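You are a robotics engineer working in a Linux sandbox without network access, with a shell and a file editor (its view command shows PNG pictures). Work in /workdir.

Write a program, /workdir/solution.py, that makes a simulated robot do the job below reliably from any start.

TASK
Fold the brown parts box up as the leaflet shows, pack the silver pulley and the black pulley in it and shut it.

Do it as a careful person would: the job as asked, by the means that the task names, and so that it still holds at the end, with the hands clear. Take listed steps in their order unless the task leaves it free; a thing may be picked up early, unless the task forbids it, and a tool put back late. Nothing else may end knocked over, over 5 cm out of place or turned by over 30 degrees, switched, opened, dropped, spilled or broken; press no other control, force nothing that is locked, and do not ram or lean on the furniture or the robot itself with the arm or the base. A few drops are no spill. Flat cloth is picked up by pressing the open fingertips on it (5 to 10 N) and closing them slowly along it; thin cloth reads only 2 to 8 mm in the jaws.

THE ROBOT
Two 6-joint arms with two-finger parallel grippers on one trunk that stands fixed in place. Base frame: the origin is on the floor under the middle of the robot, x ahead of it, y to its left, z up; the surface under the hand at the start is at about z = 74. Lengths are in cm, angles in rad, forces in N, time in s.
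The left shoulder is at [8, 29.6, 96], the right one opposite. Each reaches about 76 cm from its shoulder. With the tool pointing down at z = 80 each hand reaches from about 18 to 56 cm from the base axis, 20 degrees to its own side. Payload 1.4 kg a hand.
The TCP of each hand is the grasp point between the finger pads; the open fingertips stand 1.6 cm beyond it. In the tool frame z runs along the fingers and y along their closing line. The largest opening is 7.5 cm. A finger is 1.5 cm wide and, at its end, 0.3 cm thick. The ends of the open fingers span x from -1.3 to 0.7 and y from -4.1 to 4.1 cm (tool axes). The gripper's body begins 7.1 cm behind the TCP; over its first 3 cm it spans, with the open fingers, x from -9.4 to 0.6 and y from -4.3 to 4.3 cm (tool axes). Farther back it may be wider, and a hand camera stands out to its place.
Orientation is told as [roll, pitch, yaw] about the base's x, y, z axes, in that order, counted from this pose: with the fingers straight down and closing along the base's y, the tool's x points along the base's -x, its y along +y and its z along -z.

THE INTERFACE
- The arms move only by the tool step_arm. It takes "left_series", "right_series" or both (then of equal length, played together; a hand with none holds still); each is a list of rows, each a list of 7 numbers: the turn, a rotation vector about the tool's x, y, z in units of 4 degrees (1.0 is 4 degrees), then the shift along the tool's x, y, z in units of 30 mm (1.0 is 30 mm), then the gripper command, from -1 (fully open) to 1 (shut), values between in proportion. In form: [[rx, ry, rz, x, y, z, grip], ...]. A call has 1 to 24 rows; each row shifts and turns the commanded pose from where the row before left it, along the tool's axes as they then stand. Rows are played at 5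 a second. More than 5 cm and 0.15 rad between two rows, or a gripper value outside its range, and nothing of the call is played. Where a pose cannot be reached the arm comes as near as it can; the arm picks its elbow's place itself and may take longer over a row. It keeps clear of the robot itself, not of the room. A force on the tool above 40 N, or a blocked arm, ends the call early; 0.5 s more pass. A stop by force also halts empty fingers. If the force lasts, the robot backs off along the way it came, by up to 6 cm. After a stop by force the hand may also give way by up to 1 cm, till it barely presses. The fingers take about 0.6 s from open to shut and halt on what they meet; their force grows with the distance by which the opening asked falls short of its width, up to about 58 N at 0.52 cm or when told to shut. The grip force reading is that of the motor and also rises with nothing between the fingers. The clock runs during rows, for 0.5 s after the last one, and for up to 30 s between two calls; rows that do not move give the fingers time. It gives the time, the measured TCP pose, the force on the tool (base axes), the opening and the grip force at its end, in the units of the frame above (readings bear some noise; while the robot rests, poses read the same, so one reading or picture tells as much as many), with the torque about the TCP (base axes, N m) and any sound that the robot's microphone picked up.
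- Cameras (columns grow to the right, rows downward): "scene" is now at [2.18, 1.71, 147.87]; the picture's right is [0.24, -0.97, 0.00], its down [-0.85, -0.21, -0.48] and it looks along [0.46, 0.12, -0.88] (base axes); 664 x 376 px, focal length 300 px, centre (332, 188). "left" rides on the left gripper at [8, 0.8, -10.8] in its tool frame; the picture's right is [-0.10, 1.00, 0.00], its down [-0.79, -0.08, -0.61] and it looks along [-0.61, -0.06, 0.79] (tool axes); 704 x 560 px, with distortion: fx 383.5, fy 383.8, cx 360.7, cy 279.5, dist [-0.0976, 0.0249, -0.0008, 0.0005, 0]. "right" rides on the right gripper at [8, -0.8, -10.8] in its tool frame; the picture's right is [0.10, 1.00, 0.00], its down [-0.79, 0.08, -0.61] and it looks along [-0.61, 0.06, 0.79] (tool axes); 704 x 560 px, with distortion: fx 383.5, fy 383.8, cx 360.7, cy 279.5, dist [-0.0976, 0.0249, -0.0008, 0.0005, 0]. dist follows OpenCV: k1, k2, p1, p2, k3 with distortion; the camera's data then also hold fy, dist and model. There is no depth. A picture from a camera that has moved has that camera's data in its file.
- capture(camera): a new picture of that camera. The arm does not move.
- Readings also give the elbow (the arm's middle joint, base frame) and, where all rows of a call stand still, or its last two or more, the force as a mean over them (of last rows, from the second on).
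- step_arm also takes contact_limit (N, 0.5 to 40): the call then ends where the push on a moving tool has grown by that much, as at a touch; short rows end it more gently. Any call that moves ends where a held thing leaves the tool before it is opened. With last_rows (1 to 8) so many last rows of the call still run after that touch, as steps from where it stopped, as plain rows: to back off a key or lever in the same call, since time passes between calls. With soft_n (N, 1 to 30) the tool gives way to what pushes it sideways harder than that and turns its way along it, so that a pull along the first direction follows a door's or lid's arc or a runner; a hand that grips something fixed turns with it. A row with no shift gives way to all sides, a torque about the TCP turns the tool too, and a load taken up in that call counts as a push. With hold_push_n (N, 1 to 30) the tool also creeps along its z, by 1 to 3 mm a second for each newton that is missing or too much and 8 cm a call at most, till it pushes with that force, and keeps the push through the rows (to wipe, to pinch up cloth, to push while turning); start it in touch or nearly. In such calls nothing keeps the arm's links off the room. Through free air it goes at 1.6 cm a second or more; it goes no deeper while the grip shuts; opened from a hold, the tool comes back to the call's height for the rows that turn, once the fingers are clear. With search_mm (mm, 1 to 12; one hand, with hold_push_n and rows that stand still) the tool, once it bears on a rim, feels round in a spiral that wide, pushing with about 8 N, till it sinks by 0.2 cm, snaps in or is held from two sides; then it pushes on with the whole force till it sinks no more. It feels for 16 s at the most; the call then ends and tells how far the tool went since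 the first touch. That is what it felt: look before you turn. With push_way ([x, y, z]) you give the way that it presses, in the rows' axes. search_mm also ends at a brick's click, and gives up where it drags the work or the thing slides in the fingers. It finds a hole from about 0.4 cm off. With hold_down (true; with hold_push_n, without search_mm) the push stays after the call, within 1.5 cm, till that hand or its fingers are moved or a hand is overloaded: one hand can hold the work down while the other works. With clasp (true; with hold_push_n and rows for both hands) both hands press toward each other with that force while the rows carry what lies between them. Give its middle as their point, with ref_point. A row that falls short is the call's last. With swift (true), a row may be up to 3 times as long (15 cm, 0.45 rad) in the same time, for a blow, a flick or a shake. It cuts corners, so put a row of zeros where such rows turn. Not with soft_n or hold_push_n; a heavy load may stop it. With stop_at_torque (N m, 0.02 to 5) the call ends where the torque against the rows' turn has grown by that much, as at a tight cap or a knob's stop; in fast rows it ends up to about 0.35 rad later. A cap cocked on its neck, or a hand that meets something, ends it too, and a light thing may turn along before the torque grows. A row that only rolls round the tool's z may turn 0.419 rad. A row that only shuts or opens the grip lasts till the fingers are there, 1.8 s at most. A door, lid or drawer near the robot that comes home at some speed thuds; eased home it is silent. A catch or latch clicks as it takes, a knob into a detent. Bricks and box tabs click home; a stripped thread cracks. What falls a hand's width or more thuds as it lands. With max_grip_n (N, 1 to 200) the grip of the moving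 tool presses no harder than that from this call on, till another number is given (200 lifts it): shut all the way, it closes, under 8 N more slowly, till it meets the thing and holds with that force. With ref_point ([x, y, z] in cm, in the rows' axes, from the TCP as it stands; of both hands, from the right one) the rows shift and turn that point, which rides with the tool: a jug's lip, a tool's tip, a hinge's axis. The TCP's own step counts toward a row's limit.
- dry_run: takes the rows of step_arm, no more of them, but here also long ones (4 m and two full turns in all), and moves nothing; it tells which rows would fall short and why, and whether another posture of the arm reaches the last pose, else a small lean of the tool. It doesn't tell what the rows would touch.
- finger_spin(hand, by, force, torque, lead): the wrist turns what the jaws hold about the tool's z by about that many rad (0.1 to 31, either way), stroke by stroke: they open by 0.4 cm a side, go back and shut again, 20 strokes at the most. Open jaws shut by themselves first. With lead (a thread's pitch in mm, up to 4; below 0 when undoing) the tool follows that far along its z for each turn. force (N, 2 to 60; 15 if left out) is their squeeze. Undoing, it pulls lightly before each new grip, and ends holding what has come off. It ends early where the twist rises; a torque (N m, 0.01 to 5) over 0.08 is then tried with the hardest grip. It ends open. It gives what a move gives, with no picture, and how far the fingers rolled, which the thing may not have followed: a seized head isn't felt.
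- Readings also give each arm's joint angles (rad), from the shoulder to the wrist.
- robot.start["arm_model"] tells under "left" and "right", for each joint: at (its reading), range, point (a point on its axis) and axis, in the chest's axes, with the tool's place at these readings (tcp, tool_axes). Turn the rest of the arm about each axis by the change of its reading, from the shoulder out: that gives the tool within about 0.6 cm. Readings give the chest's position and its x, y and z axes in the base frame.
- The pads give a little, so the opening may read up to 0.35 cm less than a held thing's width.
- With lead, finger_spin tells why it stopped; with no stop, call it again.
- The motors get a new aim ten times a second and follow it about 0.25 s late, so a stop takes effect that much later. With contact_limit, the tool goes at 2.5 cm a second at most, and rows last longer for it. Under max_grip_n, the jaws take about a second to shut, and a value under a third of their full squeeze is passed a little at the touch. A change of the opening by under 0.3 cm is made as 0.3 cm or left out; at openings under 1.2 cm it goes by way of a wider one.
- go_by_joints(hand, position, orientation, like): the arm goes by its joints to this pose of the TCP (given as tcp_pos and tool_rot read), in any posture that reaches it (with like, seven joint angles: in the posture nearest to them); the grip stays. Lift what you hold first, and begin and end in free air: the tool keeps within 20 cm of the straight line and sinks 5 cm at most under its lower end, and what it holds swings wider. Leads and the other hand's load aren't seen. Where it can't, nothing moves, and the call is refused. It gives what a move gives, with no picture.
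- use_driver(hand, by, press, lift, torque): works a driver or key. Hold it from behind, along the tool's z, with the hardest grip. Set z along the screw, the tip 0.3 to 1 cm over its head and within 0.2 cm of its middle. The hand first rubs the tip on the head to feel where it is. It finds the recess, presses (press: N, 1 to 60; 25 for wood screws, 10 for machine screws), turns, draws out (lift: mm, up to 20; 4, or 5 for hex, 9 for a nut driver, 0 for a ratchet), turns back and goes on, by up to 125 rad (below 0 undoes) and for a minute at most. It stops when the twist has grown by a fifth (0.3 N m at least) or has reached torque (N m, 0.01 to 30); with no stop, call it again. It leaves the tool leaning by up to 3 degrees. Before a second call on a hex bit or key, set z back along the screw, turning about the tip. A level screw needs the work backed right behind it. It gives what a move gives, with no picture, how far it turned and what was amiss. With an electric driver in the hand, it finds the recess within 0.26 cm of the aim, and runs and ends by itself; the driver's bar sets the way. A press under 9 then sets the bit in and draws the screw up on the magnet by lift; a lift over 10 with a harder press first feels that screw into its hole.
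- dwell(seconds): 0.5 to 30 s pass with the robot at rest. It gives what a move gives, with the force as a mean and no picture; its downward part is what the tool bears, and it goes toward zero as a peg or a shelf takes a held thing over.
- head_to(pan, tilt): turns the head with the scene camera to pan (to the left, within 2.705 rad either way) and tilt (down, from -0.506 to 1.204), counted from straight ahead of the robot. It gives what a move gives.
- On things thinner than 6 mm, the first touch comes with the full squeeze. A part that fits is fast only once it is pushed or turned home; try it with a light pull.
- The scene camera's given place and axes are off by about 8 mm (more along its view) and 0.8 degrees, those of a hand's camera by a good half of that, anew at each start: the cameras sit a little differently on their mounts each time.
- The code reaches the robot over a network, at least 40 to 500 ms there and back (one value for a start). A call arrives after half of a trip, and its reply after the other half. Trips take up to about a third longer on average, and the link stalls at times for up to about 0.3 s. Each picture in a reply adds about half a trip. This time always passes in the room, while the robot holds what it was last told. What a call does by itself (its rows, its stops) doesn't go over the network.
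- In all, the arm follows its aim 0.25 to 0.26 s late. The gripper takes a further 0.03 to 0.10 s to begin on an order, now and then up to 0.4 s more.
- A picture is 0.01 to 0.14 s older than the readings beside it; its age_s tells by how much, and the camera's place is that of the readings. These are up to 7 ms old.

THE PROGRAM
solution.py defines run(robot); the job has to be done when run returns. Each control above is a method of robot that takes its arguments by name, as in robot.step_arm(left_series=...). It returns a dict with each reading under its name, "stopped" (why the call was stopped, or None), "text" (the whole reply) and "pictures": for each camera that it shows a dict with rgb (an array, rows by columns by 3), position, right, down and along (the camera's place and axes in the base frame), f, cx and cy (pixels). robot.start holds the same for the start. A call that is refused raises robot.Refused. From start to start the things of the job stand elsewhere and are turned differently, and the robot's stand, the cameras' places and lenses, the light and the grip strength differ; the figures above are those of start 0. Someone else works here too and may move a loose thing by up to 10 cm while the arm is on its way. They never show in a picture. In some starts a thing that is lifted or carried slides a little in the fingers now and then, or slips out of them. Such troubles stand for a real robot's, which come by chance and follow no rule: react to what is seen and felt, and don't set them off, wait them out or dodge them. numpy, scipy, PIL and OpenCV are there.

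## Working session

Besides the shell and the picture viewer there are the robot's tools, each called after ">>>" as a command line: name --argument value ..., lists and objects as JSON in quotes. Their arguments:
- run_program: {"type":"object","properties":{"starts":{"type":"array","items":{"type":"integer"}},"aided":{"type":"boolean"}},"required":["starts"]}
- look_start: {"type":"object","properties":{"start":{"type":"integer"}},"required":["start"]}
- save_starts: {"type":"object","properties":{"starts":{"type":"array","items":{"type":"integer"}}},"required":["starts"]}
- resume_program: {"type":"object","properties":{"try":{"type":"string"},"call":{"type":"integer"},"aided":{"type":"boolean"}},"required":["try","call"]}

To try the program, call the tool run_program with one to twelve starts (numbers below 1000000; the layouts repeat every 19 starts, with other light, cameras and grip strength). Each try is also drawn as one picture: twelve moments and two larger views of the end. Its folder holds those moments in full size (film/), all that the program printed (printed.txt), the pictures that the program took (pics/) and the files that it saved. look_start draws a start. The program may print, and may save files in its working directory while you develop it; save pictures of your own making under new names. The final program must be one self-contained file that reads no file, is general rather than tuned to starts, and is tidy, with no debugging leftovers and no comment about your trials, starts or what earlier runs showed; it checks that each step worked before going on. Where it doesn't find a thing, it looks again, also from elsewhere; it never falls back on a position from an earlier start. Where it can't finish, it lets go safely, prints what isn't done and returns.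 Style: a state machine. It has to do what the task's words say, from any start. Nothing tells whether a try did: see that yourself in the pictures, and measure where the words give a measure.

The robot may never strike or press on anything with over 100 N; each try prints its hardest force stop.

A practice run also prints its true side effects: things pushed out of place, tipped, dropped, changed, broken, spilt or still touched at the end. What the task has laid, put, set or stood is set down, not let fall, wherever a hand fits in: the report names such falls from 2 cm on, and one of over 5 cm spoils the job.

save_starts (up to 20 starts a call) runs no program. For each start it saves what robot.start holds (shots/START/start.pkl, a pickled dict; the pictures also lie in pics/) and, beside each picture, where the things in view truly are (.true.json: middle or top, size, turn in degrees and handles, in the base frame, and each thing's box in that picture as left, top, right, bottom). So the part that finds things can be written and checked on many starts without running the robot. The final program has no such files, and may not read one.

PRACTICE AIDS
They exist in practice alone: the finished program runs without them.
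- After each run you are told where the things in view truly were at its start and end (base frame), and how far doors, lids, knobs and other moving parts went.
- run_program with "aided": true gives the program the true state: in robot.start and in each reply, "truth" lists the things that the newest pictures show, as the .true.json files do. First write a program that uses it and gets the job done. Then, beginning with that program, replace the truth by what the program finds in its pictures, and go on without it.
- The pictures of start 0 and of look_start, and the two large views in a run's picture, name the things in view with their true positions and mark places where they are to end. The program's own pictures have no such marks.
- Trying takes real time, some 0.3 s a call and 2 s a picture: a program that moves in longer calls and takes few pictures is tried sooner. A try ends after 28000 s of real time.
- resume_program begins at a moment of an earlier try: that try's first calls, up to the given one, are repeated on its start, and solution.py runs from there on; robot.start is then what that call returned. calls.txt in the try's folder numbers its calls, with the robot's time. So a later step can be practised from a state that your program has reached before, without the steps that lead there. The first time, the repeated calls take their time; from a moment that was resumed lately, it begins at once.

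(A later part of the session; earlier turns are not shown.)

View /workdir/w/front118.png

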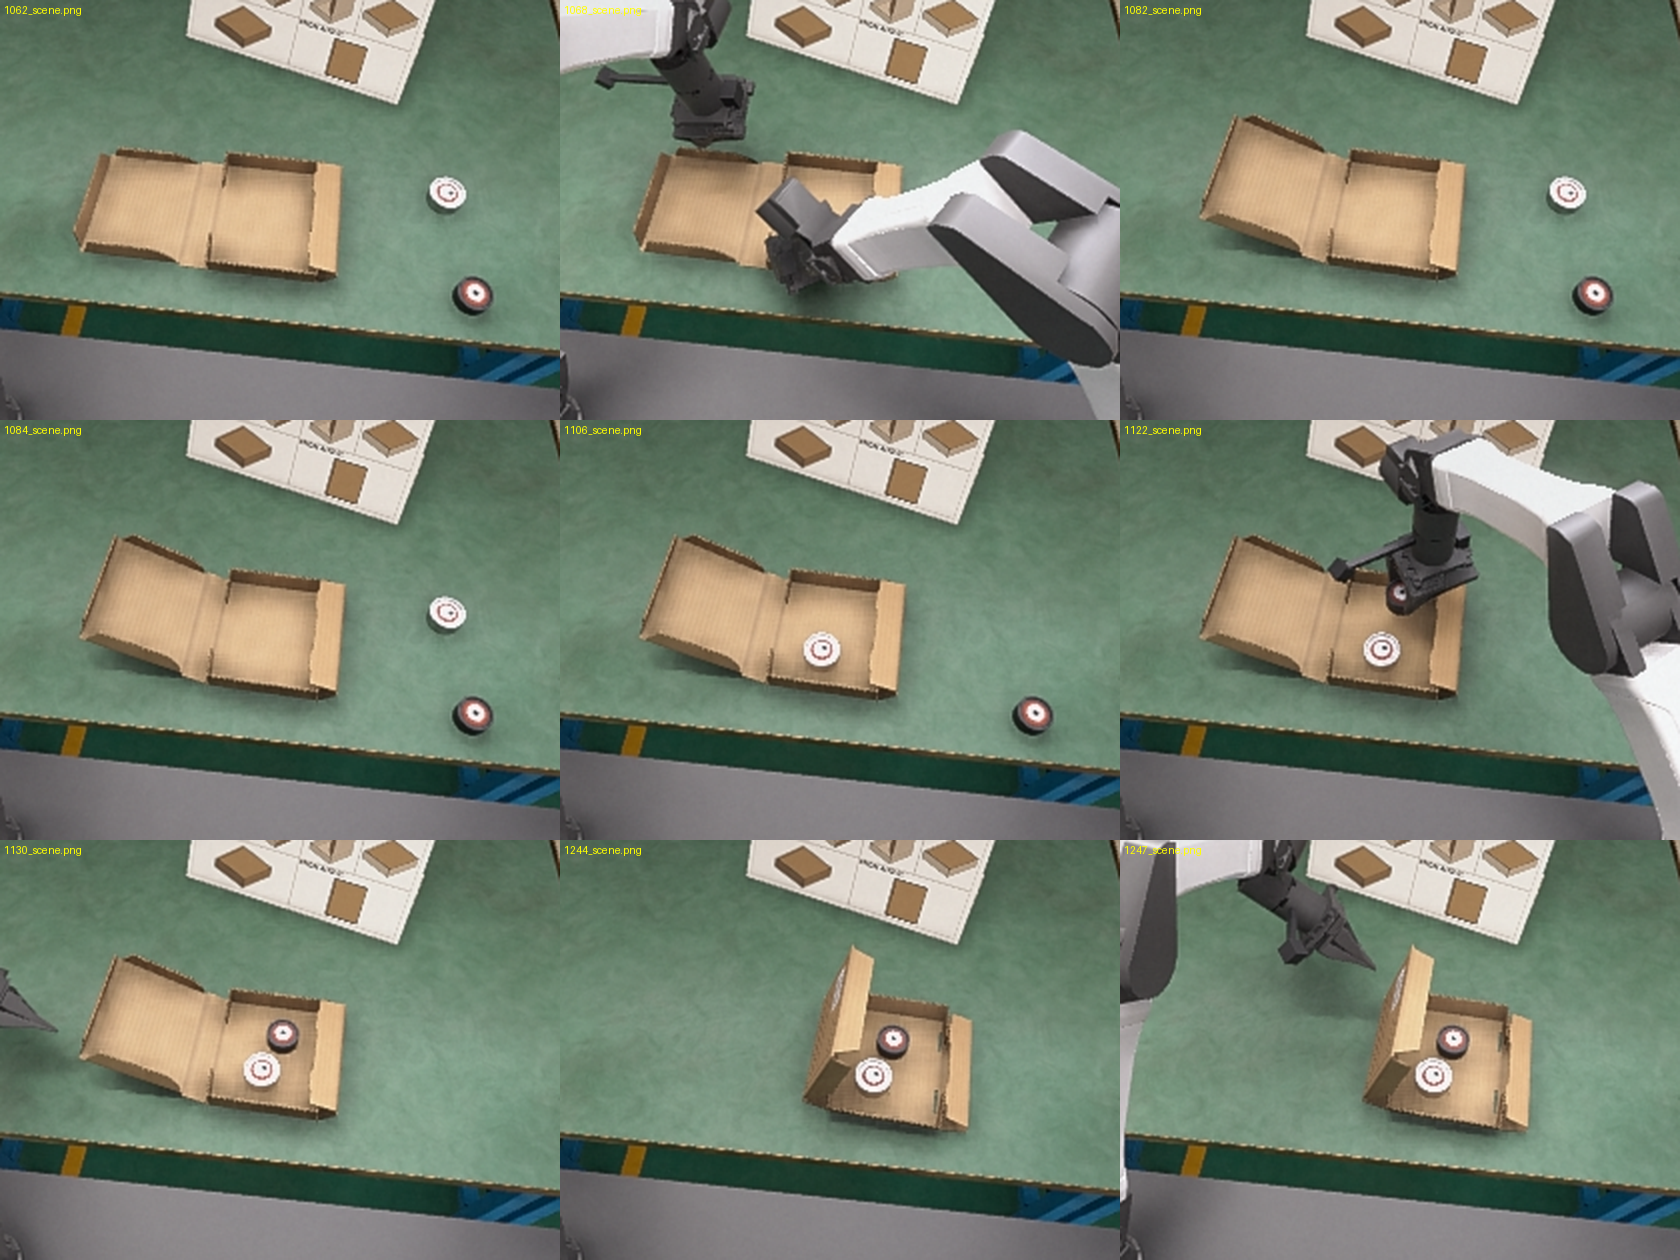

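```bash
cd /workdir; grep -n "^def \|^class \|    def " solution.py | sed -n 1,200p | cut -c1-110; grep -n "does not come up to the ears" solution.py; grep -n -i "locked" solution.py | cut -c1-170
```

```text
26:def vec(*v): return np.array(v, float)
27:def unit(v): return np.asarray(v, float) / np.linalg.norm(v)
28:def sind(a): return math.sin(math.radians(a))
29:def cosd(a): return math.cos(math.radians(a))
30:def turn(v): return Rotation.from_rotvec(v).as_matrix()
31:def rotvec(R): return Rotation.from_matrix(R).as_rotvec()
32:def about(axis, degrees): return turn(np.asarray(axis, float) * math.radians(degrees))
33:def rot_x(a): return np.array([[1, 0, 0], [0, math.cos(a), -math.sin(a)], [0, math.sin(a), math.cos(a)]])
34:def rot_y(a): return np.array([[math.cos(a), 0, math.sin(a)], [0, 1, 0], [-math.sin(a), 0, math.cos(a)]])
35:def rot_z(a): return np.array([[math.cos(a), -math.sin(a), 0], [math.sin(a), math.cos(a), 0], [0, 0, 1]])
38:def tool(yaw, pitch=0.0, roll=0.0):
43:class Frame(namedtuple('Frame', 'R p')):
47:    def on_table(cls, x, y, yaw): return cls(rot_z(math.radians(yaw)), vec(x, y, TABLE))
50:    def yaw(self): return math.degrees(math.atan2(self.R[1, 0], self.R[0, 0]))
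51:    def flat(self): return Frame.on_table(*self.p[:2], self.yaw)
52:    def out(self, points): return np.asarray(points) @ self.R.T + self.p
53:    def into(self, points): return (np.asarray(points) - self.p) @ self.R
59:def apart(a, b):
83:def shoulder(hand): return vec(6, 30 * SIGN[hand], 96)
86:def forward(hand, q):
100:def inverse(hand, tcp, R):
118:    def point(r, z): return shoulder(hand) + np.stack([(r + 2) * c, (r + 2) * n, z], -1)
124:def gap_to_body(spheres):
130:def rooms_between(arm, others):
136:def gap_to_hand(points, tips, R, widths):
144:def tip_drop(R, width):
151:def _mirror(poly): return [(-x, y) for x, y in poly][::-1]
152:def _sym(half): return half + _mirror(half)
186:def half_planes(outline):
195:def outline_points(gap=0.4):
211:class Shape:
214:    def __init__(self, angles):
222:    def frame(self, name): return Frame(self.R[NAMES.index(name)], self.p[NAMES.index(name)])
224:    def points(self): return np.einsum('nij,nj->ni', self.R[RIM_PANEL], RIM) + self.p[RIM_PANEL]
226:    def rims(self, without=()):
231:    def hits(self, eye, rays):
246:def shifted(way, by): return way._replace(tip=way.tip + by)
249:class Setback(Exception):
253:class Arm:
256:    def __init__(self, hand, reply):
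266:    def read(self, reply):
272:    def stand_still(self):
275:    def actual(self, q=None):
280:    def posture(self, tip, R):
286:    def give(self, q, push, at):
290:    def command(self, tip, R, push, at):
301:    def lag(self):
305:    def camera(self):
309:    def forget(self, everything):
314:    def find_fingertips(self, view):
323:    def calibrate(self, sightings):
327:        def misfit(v):
338:class Rig:
341:    def __init__(self, robot):
346:    def call(self, name, **arguments):
358:    def wait(self, seconds): self.call('dwell', seconds=seconds)
360:    def room(self, hand, tip, R):
370:    def move(self, ways, frame=BASE, pace=3.0, **options):
386:    def play(self, tracks, **options):
419:    def add_row(rows, arm, tcp, R, width):
428:    def tell(self, hand, tcp, R):
433:    def get_in_step(self, hand):
439:    def route(self, hand, start, end, height):
453:    def travel(self, hand, tip, R, width=None, frame=BASE, height=10):
457:    def travel_to_posture(self, hand, end, width=None, height=10):
464:        def ease(route):
468:        def backed_off(q):
480:    def park(self, hand, height=10):
485:    def retreat(self, hand):
490:        def ease(back):
497:    def rest(self):
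507:def disc(size): return cv2.getStructuringElement(cv2.MORPH_ELLIPSE, (size, size))
510:class View:
513:    def __init__(self, picture, camera, box=None):
529:    def camera_for(self, box):
533:    def project(self, points):
540:    def rays(self, pixels):
544:    def on_level(self, pixels, z):
548:    def shows(self, pixels, margin=6): return ((pixels > margin) & (pixels < self.size - margin)).all(-1)
551:    def sample(image, pixels):
555:    def edges(self, shape):
587:    def answers(self, edges, reach):
593:        def at(layer, shift): return layer[:, look + shift:len(steps) - look + shift]
594:        def ahead(layer): return np.max([at(layer, shift) for shift in range(4, look + 1, 4)], 0)
601:    def agreement(self, shape):
609:    def cover(self, shape):
617:    def fit(self, angles, ignored=()):
623:    def matches(self, shape, reach, ignored):
637:def fit_box(views, angles, doubt, reaches, ignored=()):
668:def support(views, angles):
674:def scan_angle(views, angles, name, low, high):
681:def search(view, contrast, inner, outer, xs, ys, yaws=(0,)):
685:    def mean(points, yaw):
691:def around(middle, reach, step): return middle + np.arange(-reach, reach + step / 2, step)
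692:def ring(radius, z, count=20): return np.array([(radius * cosd(a), radius * sind(a), z) for a in np.arange
695:def search_box(view, angles, reach, spin):
709:def finger_apex(rgb, guess, reach=26):
734:class Bench:
737:    def __init__(self, view):
749:        def border(inset):
758:    def on_mat(self, points):
762:    def leaflet_gap(self, points):
766:    def gap(self, points):
771:    def spot_pulleys(self, view, arms):
787:def ring_place(view, near, reach, least):
810:class Pinch:
813:    def __init__(self, fold, hand, along, flip, pitch):
820:    def way(self, roll, width, press=0.0, rows=1, jaws=None, lift=0.0):
826:    def standing(self, roll, width, press=0.0, draw=0.0, rows=1, jaws=None, lift=0.0):
831:    def keys(self, flat):
835:    def edge(self, angle, short=0.0):
840:    def bearing(self, angle, short, roll, width, push, rows):
845:    def fingertip_short(self):
849:    def holding(self, roll, width, height):
855:    def course(self, now, height, angle):
862:    def touching(self, angle, height, short=0.0):
882:def heading(angle): return vec(0, -cosd(angle), sind(angle))
883:def ridge(wall, top): return FOOT + 3.91 * heading(wall) + BRIDGE * heading(wall + top)
886:class Clamp:
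890:    def __init__(self, hand, yaw, pitch, x): self.hand, self.R, self.x = hand, tool(yaw, pitch), x
892:    def way(self, wall, lean, width, push=NONE, rows=1, back=0.0, height=HEIGHT):
897:    def before(self, back=0.0, rows=1):
901:    def shut(self, lean=0, push=NONE, height=2.1, width=1): return self.way(90, lean, width, push, 5, heig
903:    def on_hem(self, hem, push=NONE, rows=1):
911:def finger_corners(R, depth):
916:class Sweep:
920:    def __init__(self, name, hand, R, follow):
924:    def side_axes(self, side): return vec(self.sx * cosd(side), 0, sind(side)), vec(-self.sx * sind(side),
926:    def at_side(self, side, face, push=0.0, lift=0.0, rows=1):
932:    def touch(self, angle, height):
942:    def way(self, angle, push=0.0, lift=0.0, rows=1, height=None):
946:    def penalty(self): return sum(weight * max(0, self.touch(angle, 1.5)[3] + 0.15) for angle, weight in (
949:def lid_frame(swing, crease):
955:class Pusher(namedtuple('Pusher', 'hand yaw slant x crease')):
959:    def creased(self): return self.crease > 25
961:    def on_lid(self, swing, off=0.0):
967:    def on_wall(self, x, off=NONE, push=0.0, rows=1):
972:class Guide(namedtuple('Guide', 'hand yaw pitch x')):
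976:    def on_front(self, width, off=NONE, rows=1):
980:    def before_front(self, x):
984:    def way(self, swing, ahead=0.0, lift=0.0, roll=LEAN, pull=0.0, press=0.0, rows=1):
990:def grip_offset(R):
995:def upright_tools(leans=(0, 14, 27)):
1001:class Job:
1002:    def __init__(self, robot):
1008:    def obstacles(self):
1014:    def view(self, camera):
1021:    def sense(self, hand=None, changed=()):
1037:    def placings(self, view, guesses, unsure):
1045:    def locate(self, view, guesses, unsure):
1056:    def rate(self, options, avoid=()):
1070:    def worth(room, penalty): return np.where(room > LEAST_ROOM, np.minimum(room, 0.22) - 2 * np.maximum(
1072:    def best(self, options, avoid=()):
1076:    def best_pair(self, first, second, avoid=(), second_avoid=()):
1089:    def choose(self, plan, what, good=0.1):
1108:    def places(self, here):
1115:    def lid_is_flat(self): return self.angles['back wall'] + self.angles['lid'] < 10
1117:    def fits(self, box):
1122:    def pick(self, options, what, avoid=(), good=0.1): return self.choose(lambda: self.best(options, avoi
1125:    def holds(spots):
1130:    def pick_with_holder(self, options, spots, what, avoid=(), good=0.05):
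1138:    def move(self, hand, ways, **options): self.rig.move({hand: ways}, self.box, **options)
1140:    def steer(self, hand, ways, axes=(1, 1, 1), tries=1, most=1.6, **options):
1151:    def approach(self, hand, way, height=10):
1155:    def hold_down(self, hand, way, press, slant=0.0):
1162:    def let_go(self, hand):
1166:    def slide_to(self, goal):
1177:    def drag(self, goal):
1187:            def options(spots):
1192:            def clear(options): return [option for option, room in zip(options, self.rate([(h, keys[:2], 
1220:    def survey(self):
1234:    def viewpoints(self, hand, height, count=8):
1248:    def calibrate(self, hand, height):
1276:    def calibrate_scene(self):
1282:    def best_place(self, y):
1290:    def spot_pulleys(self, view=None):
1298:        def near(place, seat): return np.linalg.norm(place - self.box.out(seat)[:2]) < 3
1302:    def grasp_at(self, place, upright):
1314:    def take(self, place, upright):
1323:        def way(lift, width=None, rows=1): return Way(self.box.into(vec(*place, TABLE) + grip_offset(R) +
1335:    def check_load(self):
1339:    def carry(self, spots):
1362:    def set_down(self, way):
1370:    def in_the_way(self, place): return place[1] > -23 or self.grasp_at(place, True)[2] < 0.15
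1372:    def clear_away(self):
1385:    def seat_pulley(self):
1396:    def pack(self):
1411:    def report(self, *names): print('  ' + ', '.join(f'{name} at {self.angles[name]:.0f} degrees' for nam
1413:    def pinch_at(self, name):
1418:        def penalty(hand, along, _, pitch):
1427:    def hover(self, hand, way, height=10, close_look=True):
1434:    def inspect(self, name):
1442:    def reach_out(self, name):
1448:    def land(self, pinch, name, roll, wide, press):
1456:    def leave_pinch(self, pinch, name, roll, width, press, also=()):
1462:    def bite(self, name):
1485:    def feel_edge(self, pinch, span, narrow):
1505:    def prying(self, pinch, roll, width, jaws, press, draw):
1512:    def pry(self, pinch, width):
1533:    def lift(self, name, angle):
1666:            raise Setback('the inner wall does not come up to the ears')
```

```bash
cd /workdir; ls s; awk '$2>1700 && $2<1900' runs/215_start118/calls.txt | cut -c1-100 | tr '\n' ';'; echo; ls -la --time-style=full-iso runs/215_start118/pics | awk '{print $7,$9}' | grep -E ' (0+|1|80[0-9]|84[0-9]|1130)_scene.png'; ls -d runs/2[01]* | tr '\n' ' '
```

```text
a_kin.py
b_box.py
c_rig.py
d_eye.py
e_ways.py
f_base.py
final.py
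g_ready.py
h_fold.py
j_lid.py
k_states.py
mk.sh
t.py
x_dev.py
711 1711.4 s dwell;712 1712.7 s step_arm;713 1716.7 s step_arm;714 1716.8 s capture;715 1717.0 s capture;716 1719.1 s step_arm;717 1719.2 s capture;718 1719.3 s capture;719 1721.2 s step_arm;720 1722.3 s step_arm;721 1725.2 s step_arm;722 1727.2 s step_arm;723 1728.4 s step_arm;724 1730.8 s step_arm;725 1733.6 s step_arm;726 1735.4 s step_arm;727 1736.6 s step_arm;728 1738.4 s step_arm;729 1739.6 s step_arm;730 1740.8 s step_arm;731 1746.4 s dwell;732 1747.6 s step_arm;733 1748.8 s step_arm;734 1750.5 s step_arm;735 1752.2 s step_arm;736 1760.8 s dwell;737 1763.6 s step_arm;738 1765.0 s step_arm;739 1765.1 s capture;740 1765.2 s capture;741 1767.2 s step_arm;742 1767.2 s capture;743 1767.4 s capture;744 1769.3 s step_arm;745 1770.3 s step_arm;746 1771.3 s step_arm;747 1774.2 s step_arm;748 1790.7 s step_arm;749 1792.5 s step_arm;750 1795.4 s step_arm;751 1798.3 s step_arm;752 1799.1 s go_by_joints;753 1803.7 s step_arm;754 1803.8 s capture;755 1808.6 s step_arm;756 1808.7 s capture;757 1808.9 s capture;758 1813.7 s step_arm;759 1814.5 s step_arm;760 1817.8 s step_arm;761 1818.6 s go_by_joints;762 1824.0 s step_arm;763 1824.9 s step_arm;764 1825.0 s capture;765 1825.2 s capture;766 1827.0 s step_arm;767 1828.2 s step_arm;768 1829.9 s step_arm;769 1831.1 s step_arm;770 1832.3 s step_arm;771 1833.5 s step_arm;772 1834.8 s step_arm;773 1836.0 s step_arm;774 1838.0 s step_arm;775 1839.9 s step_arm;776 1842.1 s step_arm;777 1843.6 s step_arm;778 1844.9 s step_arm;779 1846.1 s step_arm;780 1847.8 s step_arm;781 1849.1 s step_arm;782 1850.9 s step_arm;783 1852.5 s step_arm;784 1854.1 s step_arm;785 1856.2 s step_arm;786 1857.8 s step_arm;787 1859.5 s step_arm;788 1863.0 s step_arm;789 1865.8 s step_arm;790 1869.2 s step_arm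;791 1874.6 s step_arm;792 1874.7 s capture;793 1879.5 s step_arm;794 1879.6 s capture;795 1879.8 s capture;796 1886.0 s step_arm;797 1886.1 s capture;798 1886.3 s capture;799 1888.1 s step_arm;800 1889.2 s step_arm;801 1892.0 s step_arm;802 1894.0 s step_arm;803 1896.0 s step_arm;804 1897.7 s step_arm;
00:00:00.000000000 000_scene.png
00:00:00.000000000 1130_scene.png
00:00:00.000000000 800_scene.png
00:00:00.000000000 808_scene.png
00:00:00.000000000 841_scene.png
runs/200_start24 runs/201_start24 runs/202_start24 runs/203_start23 runs/203_start26 runs/203_start31 runs/203_start36 runs/204_start23 runs/205_start23 runs/206_start23 runs/207_start23 runs/208_start23 runs/209_start20 runs/209_start37 runs/209_start47 runs/209_start54 runs/210_start19 runs/210_start39 runs/210_start41 runs/210_start52 runs/211_start60 runs/211_start62 runs/211_start71 runs/211_start73 runs/212_start79 runs/212_start81 runs/212_start90 runs/212_start92 runs/213_start111 runs/213_start57 runs/213_start58 runs/213_start66 runs/214_start116 runs/214_start120 runs/214_start125 runs/214_start131 runs/215_start118 runs/215_start121 runs/215_start126 runs/215_start132 
```

```bash
cd /workdir; sed -n 1590,1730p solution.py; sed -n 1880,1954p solution.py
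```

```text
    def fold_ear(self, name, goal=150):
        """Sweep an ear round with the shut fingertips and hold it there. Its side wall is leant out before,
        so that the ear clears the floor, and is set upright again once both its ears are in."""
        side, start = name.split()[0] + ' side', min(self.angles[name], 60) - (25 if self.angles[name] < 20 else 35)
        last = all(self.angles[ear] > 60 for ear in EARS if ear != name and ear.startswith(name[:4]))
        sweeps = [Sweep(name, hand, R, follow) for hand in SIGN for R, _ in upright_tools((0, 14, 25)) for follow in (0, 0.3, 0.6)]
        options = [(s.hand, [s.way(start, lift=6)] + [s.way(a) for a in (start, 20, 80, goal)], s.penalty()) for s in sweeps]
        i, (holder, hold) = self.pick_with_holder(options, [(x, y) for x in (-4, 4) for y in (-12, -4, 4, 14, 22)], 'the ' + name)
        sweep, hand, way = sweeps[i], sweeps[i].hand, sweeps[i].way
        self.rig.park(hand)
        self.hold_down(holder, hold, 12)
        self.hover(hand, way(start, lift=6))
        self.steer(hand, [sweep.at_side(120, 1, lift=3.5), sweep.at_side(120, 1, rows=4)], max_grip_n=200)
        self.steer(hand, [sweep.at_side(95, 1, rows=3)])
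        self.move(hand, [sweep.at_side(66, 1, 0.7, rows=6), sweep.at_side(66, 1, 0.7, rows=2)])
        self.move(hand, [sweep.at_side(105, 1, rows=3), sweep.at_side(105, 1, lift=3.5), way(start, lift=5)])
        self.steer(hand, [way(start, rows=5)])
        for stage in np.array_split(np.linspace(start, goal, 30), 5):
            self.steer(hand, [way(a, 0.7) for a in stage], axes=(0.5, 0.5, 0.5))
        self.move(hand, [way(goal, 0.7, rows=2)])
        self.rig.wait(10)
        self.move(hand, [way(a, height=1.2) for a in np.linspace(goal, 45, 10)] + [way(45, lift=5)])
        if last:
            self.steer(hand, [sweep.at_side(50, -1, lift=4), sweep.at_side(50, -1, rows=4)])
            self.steer(hand, [sweep.at_side(80, -1, rows=4)])
            self.move(hand, [sweep.at_side(98, -1, 2, rows=5), sweep.at_side(98, -1, 2, rows=4)])
            self.move(hand, [sweep.at_side(65, -1, rows=4), sweep.at_side(65, -1, lift=4), way(45, lift=6)])
        self.let_go(holder)
        self.angles[side] = 89 if last else 80
        views = self.sense(hand, [(name, -50, 115), (side, 65, 98)])
        folded = scan_angle(views, self.angles, name, 78, 100)
        # An ear that is seen edge-on hardly shows, so it counts as folded unless the pictures speak against it.
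        if self.angles[name] < 60 and support(views, folded) > support(views, self.angles) - 6:
            self.angles = folded
        self.report(name, side)

    def hem(self): return self.angles['wall top'] + self.angles['inner wall']

    def plan_lock(self):
        """A clamp for the front wall, and how the other hand, leaning out of its way, holds the floor, which would tip up."""
        clamps = [Clamp(hand, yaw, pitch, x) for hand in SIGN for yaw in (0, 180) for pitch in (-30, -20, -10, 0, 12, 24) for x in (-5, -2.5, 0, 2.5, 5)]
        pressing = self.worth(self.rate([(c.hand, [c.way(90, lean, 1, back=-4) for lean in (0, -22)], 0.0) for c in clamps])[0], 0.0)
        options = [(c.hand, [c.before(5), c.way(90, 50, 5), c.way(100, 0, OPEN), c.way(90, 0, 1)], max(0, COMFORT - worth) + 0.02 * abs(c.x))
                   for c, worth in zip(clamps, pressing)]
        holds = [(hand, [Way(vec(x, y, CARD + tip_drop(R, 0)) + off, R, 0.0) for off in (-8 * R[:, 2], NONE, -2 * Z)], 0.003 * abs(x) + 0.002 * (lean - 38) + 0.06 * (y - 5.5))
                 for hand in SIGN for yaw in range(0, 360, 30) for lean in (30, 38) for R in [about(X, -lean) @ tool(yaw)] for x in (-2, 0, 2) for y in (4.7, 5.5, 6.5)]
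        worth, choice = self.best_pair(options, holds, (), Shape(self.angles).rims())
        return worth, choice and (clamps[choice[0]], holds[choice[1]][1][1])

    def raise_front(self, clamp):
        hand = clamp.hand
        self.hover(hand, clamp.before(5))
        self.steer(hand, [clamp.before(1.5, 4)], max_grip_n=200)
        self.steer(hand, [clamp.before(0, 3)])
        self.move(hand, [clamp.way(25, 50, OPEN, rows=5, height=3)])
        for stage in np.array_split(np.linspace(35, 100, 15), 5):
            self.steer(hand, [clamp.way(a, max(0, 80 - a), OPEN, heading(a + 90) * min(4, (a - 25) / 5), height=2.75) for a in stage])
        for leans in ((8, 16, 24), (32, 40, 45)):
            self.steer(hand, [clamp.way(100, lean, OPEN, Y * (7 + lean / 15) - Z * 2, 2, height=2.75) for lean in leans], axes=(1, 0.3, 1))
        self.steer(hand, [clamp.on_hem(max(58, self.hem() - 25), Y * 9.5 - Z * 2, 8)], axes=(1, 0.3, 1))

    def roll_hem(self, clamp):
        """Close the jaws on the front wall and the hem. Its tabs drag on the floor, so the fingers push at its very edge."""
        hand, arm, hem = clamp.hand, self.arms[clamp.hand], self.hem()
        for stage in np.array_split(np.linspace(min(hem, 120), 146, 15), 5):
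            pushes = [Y * np.interp(a, (90, 130), (8.5, 5)) - Z * np.interp(a, (75, 105, 125, 146), (3.5, 7, 7, 4)) for a in stage]
            self.steer(hand, list(map(clamp.on_hem, stage, pushes)), axes=(1, 0.3, 0.6), max_grip_n=15)
            if arm.opening > arm.width + 1.2:
                raise Setback('the hem does not go over the ears')
        self.move(hand, [clamp.way(90, -3, 3.3, Y * 3 - Z * 6, rows, height=0.2) for rows in (4, 2)], max_grip_n=200)
        for lean, width in ((-3, 2.4), (-3, 1.4), (0, 1), (8, 1), (16, 1)):
            self.move(hand, [clamp.shut(lean, Y * 2 - Z * 5, 0.2, width)])
            if arm.opening < 1:
                break
        else:
            raise Setback('the inner wall does not come up to the ears')
        self.move(hand, [clamp.way(90, 0, arm.opening + 0.6, Y * 2, 4, height=height) for height in (0.4, 2.1)])

    def press_hem(self, clamp, clicks):
        """Lean the squeezing jaws inward, so that the inner finger draws the hem down, till that many clicks have been heard."""
        for lean, squeeze, press in ((-18, 26, 20), (-22, 34, 25), (-22, 46, 28)):
            if self.rig.clicks >= clicks:
                break
            self.move(clamp.hand, [clamp.shut(0, Y * 2 - Z * press / 2)], max_grip_n=10)
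            self.move(clamp.hand, [clamp.shut(0, Y * 2 - Z * press / 2), clamp.shut(lean / 2, Y * 2 - Z * press), clamp.shut(lean, Y * 2 - Z * press)], max_grip_n=squeeze)

    def lock(self):
        """Stand the front wall up and roll the hem down over the ears, while the other hand holds the box; then press the tabs home."""
        clamp, hold = self.choose(self.plan_lock, 'the front wall', 0.06)
        hand, holder, arm, clicks = clamp.hand, OTHER[clamp.hand], self.arms[clamp.hand], self.rig.clicks
        self.rig.park(hand)
        self.hold_down(holder, hold, 22, 0.46)
        self.raise_front(clamp)
        self.roll_hem(clamp)
        self.let_go(holder)
        self.rig.park(holder)
        self.press_hem(clamp, clicks + 2)
        self.move(hand, [clamp.shut(-10, -Z * 5)._replace(width=arm.opening + 2)], max_grip_n=200)
        self.move(hand, [clamp.way(90, 0, arm.opening + 0.5, rows=3), clamp.way(90, 0, arm.opening + 1, back=7)])
        self.angles.update(dict.fromkeys(('front wall', 'wall top', 'inner wall', 'left front ear', 'right front ear', 'left side', 'right side'), 90))
        if self.rig.clicks < clicks + 2:
            self.angles.update({'front wall': 60, 'wall top': 55, 'inner wall': 65})
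            raise Setback('the tabs have not clicked home')
        self.sense(hand)
    # ---- the lid

    def swing(self): return self.angles['back wall'] + self.angles['lid']

    def raise_back(self):
        """Take the lid by a wing and swing it up, so that the back wall stands; the other hand holds the floor down."""
        def way(grip, swing, width=0.0, back=0.0, rows=1, pull=0.0):
            _, side, y = grip
            wing, lid = Shape(self.angles).frame(side + ' wing'), lid_frame(swing, self.angles['lid'])
            R = lid.R @ about(Y, 8 * SIGN[side]) @ lid.R.T @ about(X, np.interp(swing, (0, 45, 75), (-10, -10, 12))) @ tool(-90)
            point = wing.out(vec(-SIGN[side] * (8.68 + 1.2), y, 0)) - Z * CARD / 2
            return Way(lid.out(point) - R[:, 2] * back, R, width, lid.R[:, 1] * pull, rows)
        now, grips, rims = max(0, self.swing()), list(product(SIGN, SIGN, (18.5, 20, 21.5))), self.obstacles()
        options = [(g[0], [way(g, now, 4, 7)] + [way(g, swing) for swing in (now, 50, 75)] + [way(g, 42, 4, 8)], 0.01 * (g[2] - 18.5)) for g in grips]
        holds = [(hand, [Way(vec(x, y, CARD + tip_drop(R, 0)) + off, R, 0.0) for off in (-8 * R[:, 2], NONE, -2 * Z)], 0.001 * lean + 0.015 * (1 - y))
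                 for hand in SIGN for R, lean in upright_tools() for x in (-4.5, 0, 4.5) for y in (-3, -1, 1)]
        i, j = self.choose(lambda: self.best_pair(options, holds, (), rims), 'the lid', 0)
        grip, hand, (holder, (_, hold, _), _) = grips[i], grips[i][0], holds[j]
        self.rig.park(hand)
        self.hold_down(holder, hold, 22)
        self.hover(hand, way(grip, now, 4, 7))
        self.steer(hand, [way(grip, now, 4, rows=4)], tries=2)
        self.move(hand, [way(grip, now, rows=7)], max_grip_n=10)
        for stage in np.array_split(np.linspace(now, 75, 16), 4):
            self.steer(hand, [way(grip, swing, pull=2) for swing in stage], axes=(0.5, 0.5, 0.5))
        self.rig.wait(15)
        self.move(hand, [way(grip, swing) for swing in np.linspace(75, 42, 7)])
        self.move(hand, [way(grip, 42, 4, rows=5), way(grip, 42, 4, 8)], max_grip_n=200)
        self.let_go(holder)
        self.rig.rest()
        self.sense(None, [('back wall', 0, 95), ('lid', -10, 20)])
        self.report('back wall', 'lid')

    def plan_closing(self):
        pushers = [Pusher(*choice, min(self.angles['lid'], 55)) for choice in product(SIGN, range(-120, 121, 30), (45, 55), (-6, -3, 0, 3, 6))]
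        guides = [Guide(*choice) for choice in product(SIGN, (0, 180), (-20, -10, 0, 10), (-3, 0, 3))]
        self.repeat(self.raise_back, lambda: self.swing() > 18, 'the back wall does not stay up')

    def shut(self):
        self.repeat(self.close_lid, lambda: self.swing() > (168 if self.tucked else 177), 'the lid does not stay shut')

    def repeat(self, step, done, trouble):
        for _ in range(3):
            if not done():
                step()
        if not done():
            raise Setback(trouble)

    def withdraw(self):
        """Set down what is held, and draw both hands back from whatever they touch."""
        with suppress(Setback):
            if self.load:
                self.check_load()
                tip, R = self.arms[self.load].actual()
                self.set_down(Way(self.box.into(vec(*tip[:2], TABLE + grip_offset(R)[2])), self.box.R.T @ R))
        self.load = None
        for hand in sorted(SIGN, key=lambda hand: self.arms[hand].width == OPEN):
            if self.arms[hand].actual()[0][2] < TABLE + 22:
                with suppress(Setback):
                    self.rig.retreat(hand)
        self.rig.rest()

    def take_stock(self, state, panels):
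        if state == 'shut the lid':
            self.look_at_lid()
        elif self.rig.bench:
            self.sense(None, [('back wall', 0, 95), ('lid', -10, 20)] * (state == 'raise the back wall'))
        for name in panels:
            self.inspect(name)

    def run(self):
        """Go through the states. After a setback the hands draw back, look at the box anew and take the same state up again."""
        state, setbacks, begun = 'survey', 0, self.rig.clock
        while state and setbacks <= PATIENCE and self.rig.clock < begun + LONGEST:
            step, panels, after = STATES[state]
            print(f'{self.rig.clock:.0f} s: {state}')
            try:
                if setbacks:
                    self.withdraw()
                    self.take_stock(state, panels)
                step(self)
                state, setbacks, begun, self.tried = after, 0, self.rig.clock, []
            except Setback as setback:
                print(f'  setback: {setback}')
                setbacks += 1
        with suppress(Setback):
            self.withdraw()
        print('not done: ' + ', '.join(list(STATES)[list(STATES).index(state):]) if state else 'the pulleys are packed and the box is shut')


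SIDES = ['left side', 'right side']
LID_PANELS = ['flap', 'left wing', 'right wing']
# name: what is done, the panels that are looked at anew after a setback, the next state
STATES = {
    'survey': (Job.survey, [], 'learn the hands'),
    'learn the hands': (Job.learn_hands, [], 'clear the pulleys away'),
    'clear the pulleys away': (Job.clear_away, [], 'centre the blank'),
    'centre the blank': (Job.centre, [], 'raise the sides'),
    'raise the sides': (Job.raise_sides, SIDES, 'fold the ears'),
    'fold the ears': (Job.fold_ears, SIDES, 'bend the hem'),
    'bend the hem': (Job.bend_hem, ['wall top'], 'close the front'),
    'close the front': (Job.close_front, ['front wall'], 'fold the flap and wings'),
    'fold the flap and wings': (Job.fold_lid_panels, LID_PANELS, 'raise the back wall'),
    'raise the back wall': (Job.stand_back_wall, [], 'pack the pulleys'),
    'pack the pulleys': (Job.pack, [], 'shut the lid'),
    'shut the lid': (Job.shut, [], None),
}


def run(robot):
    Job(robot).run()
```

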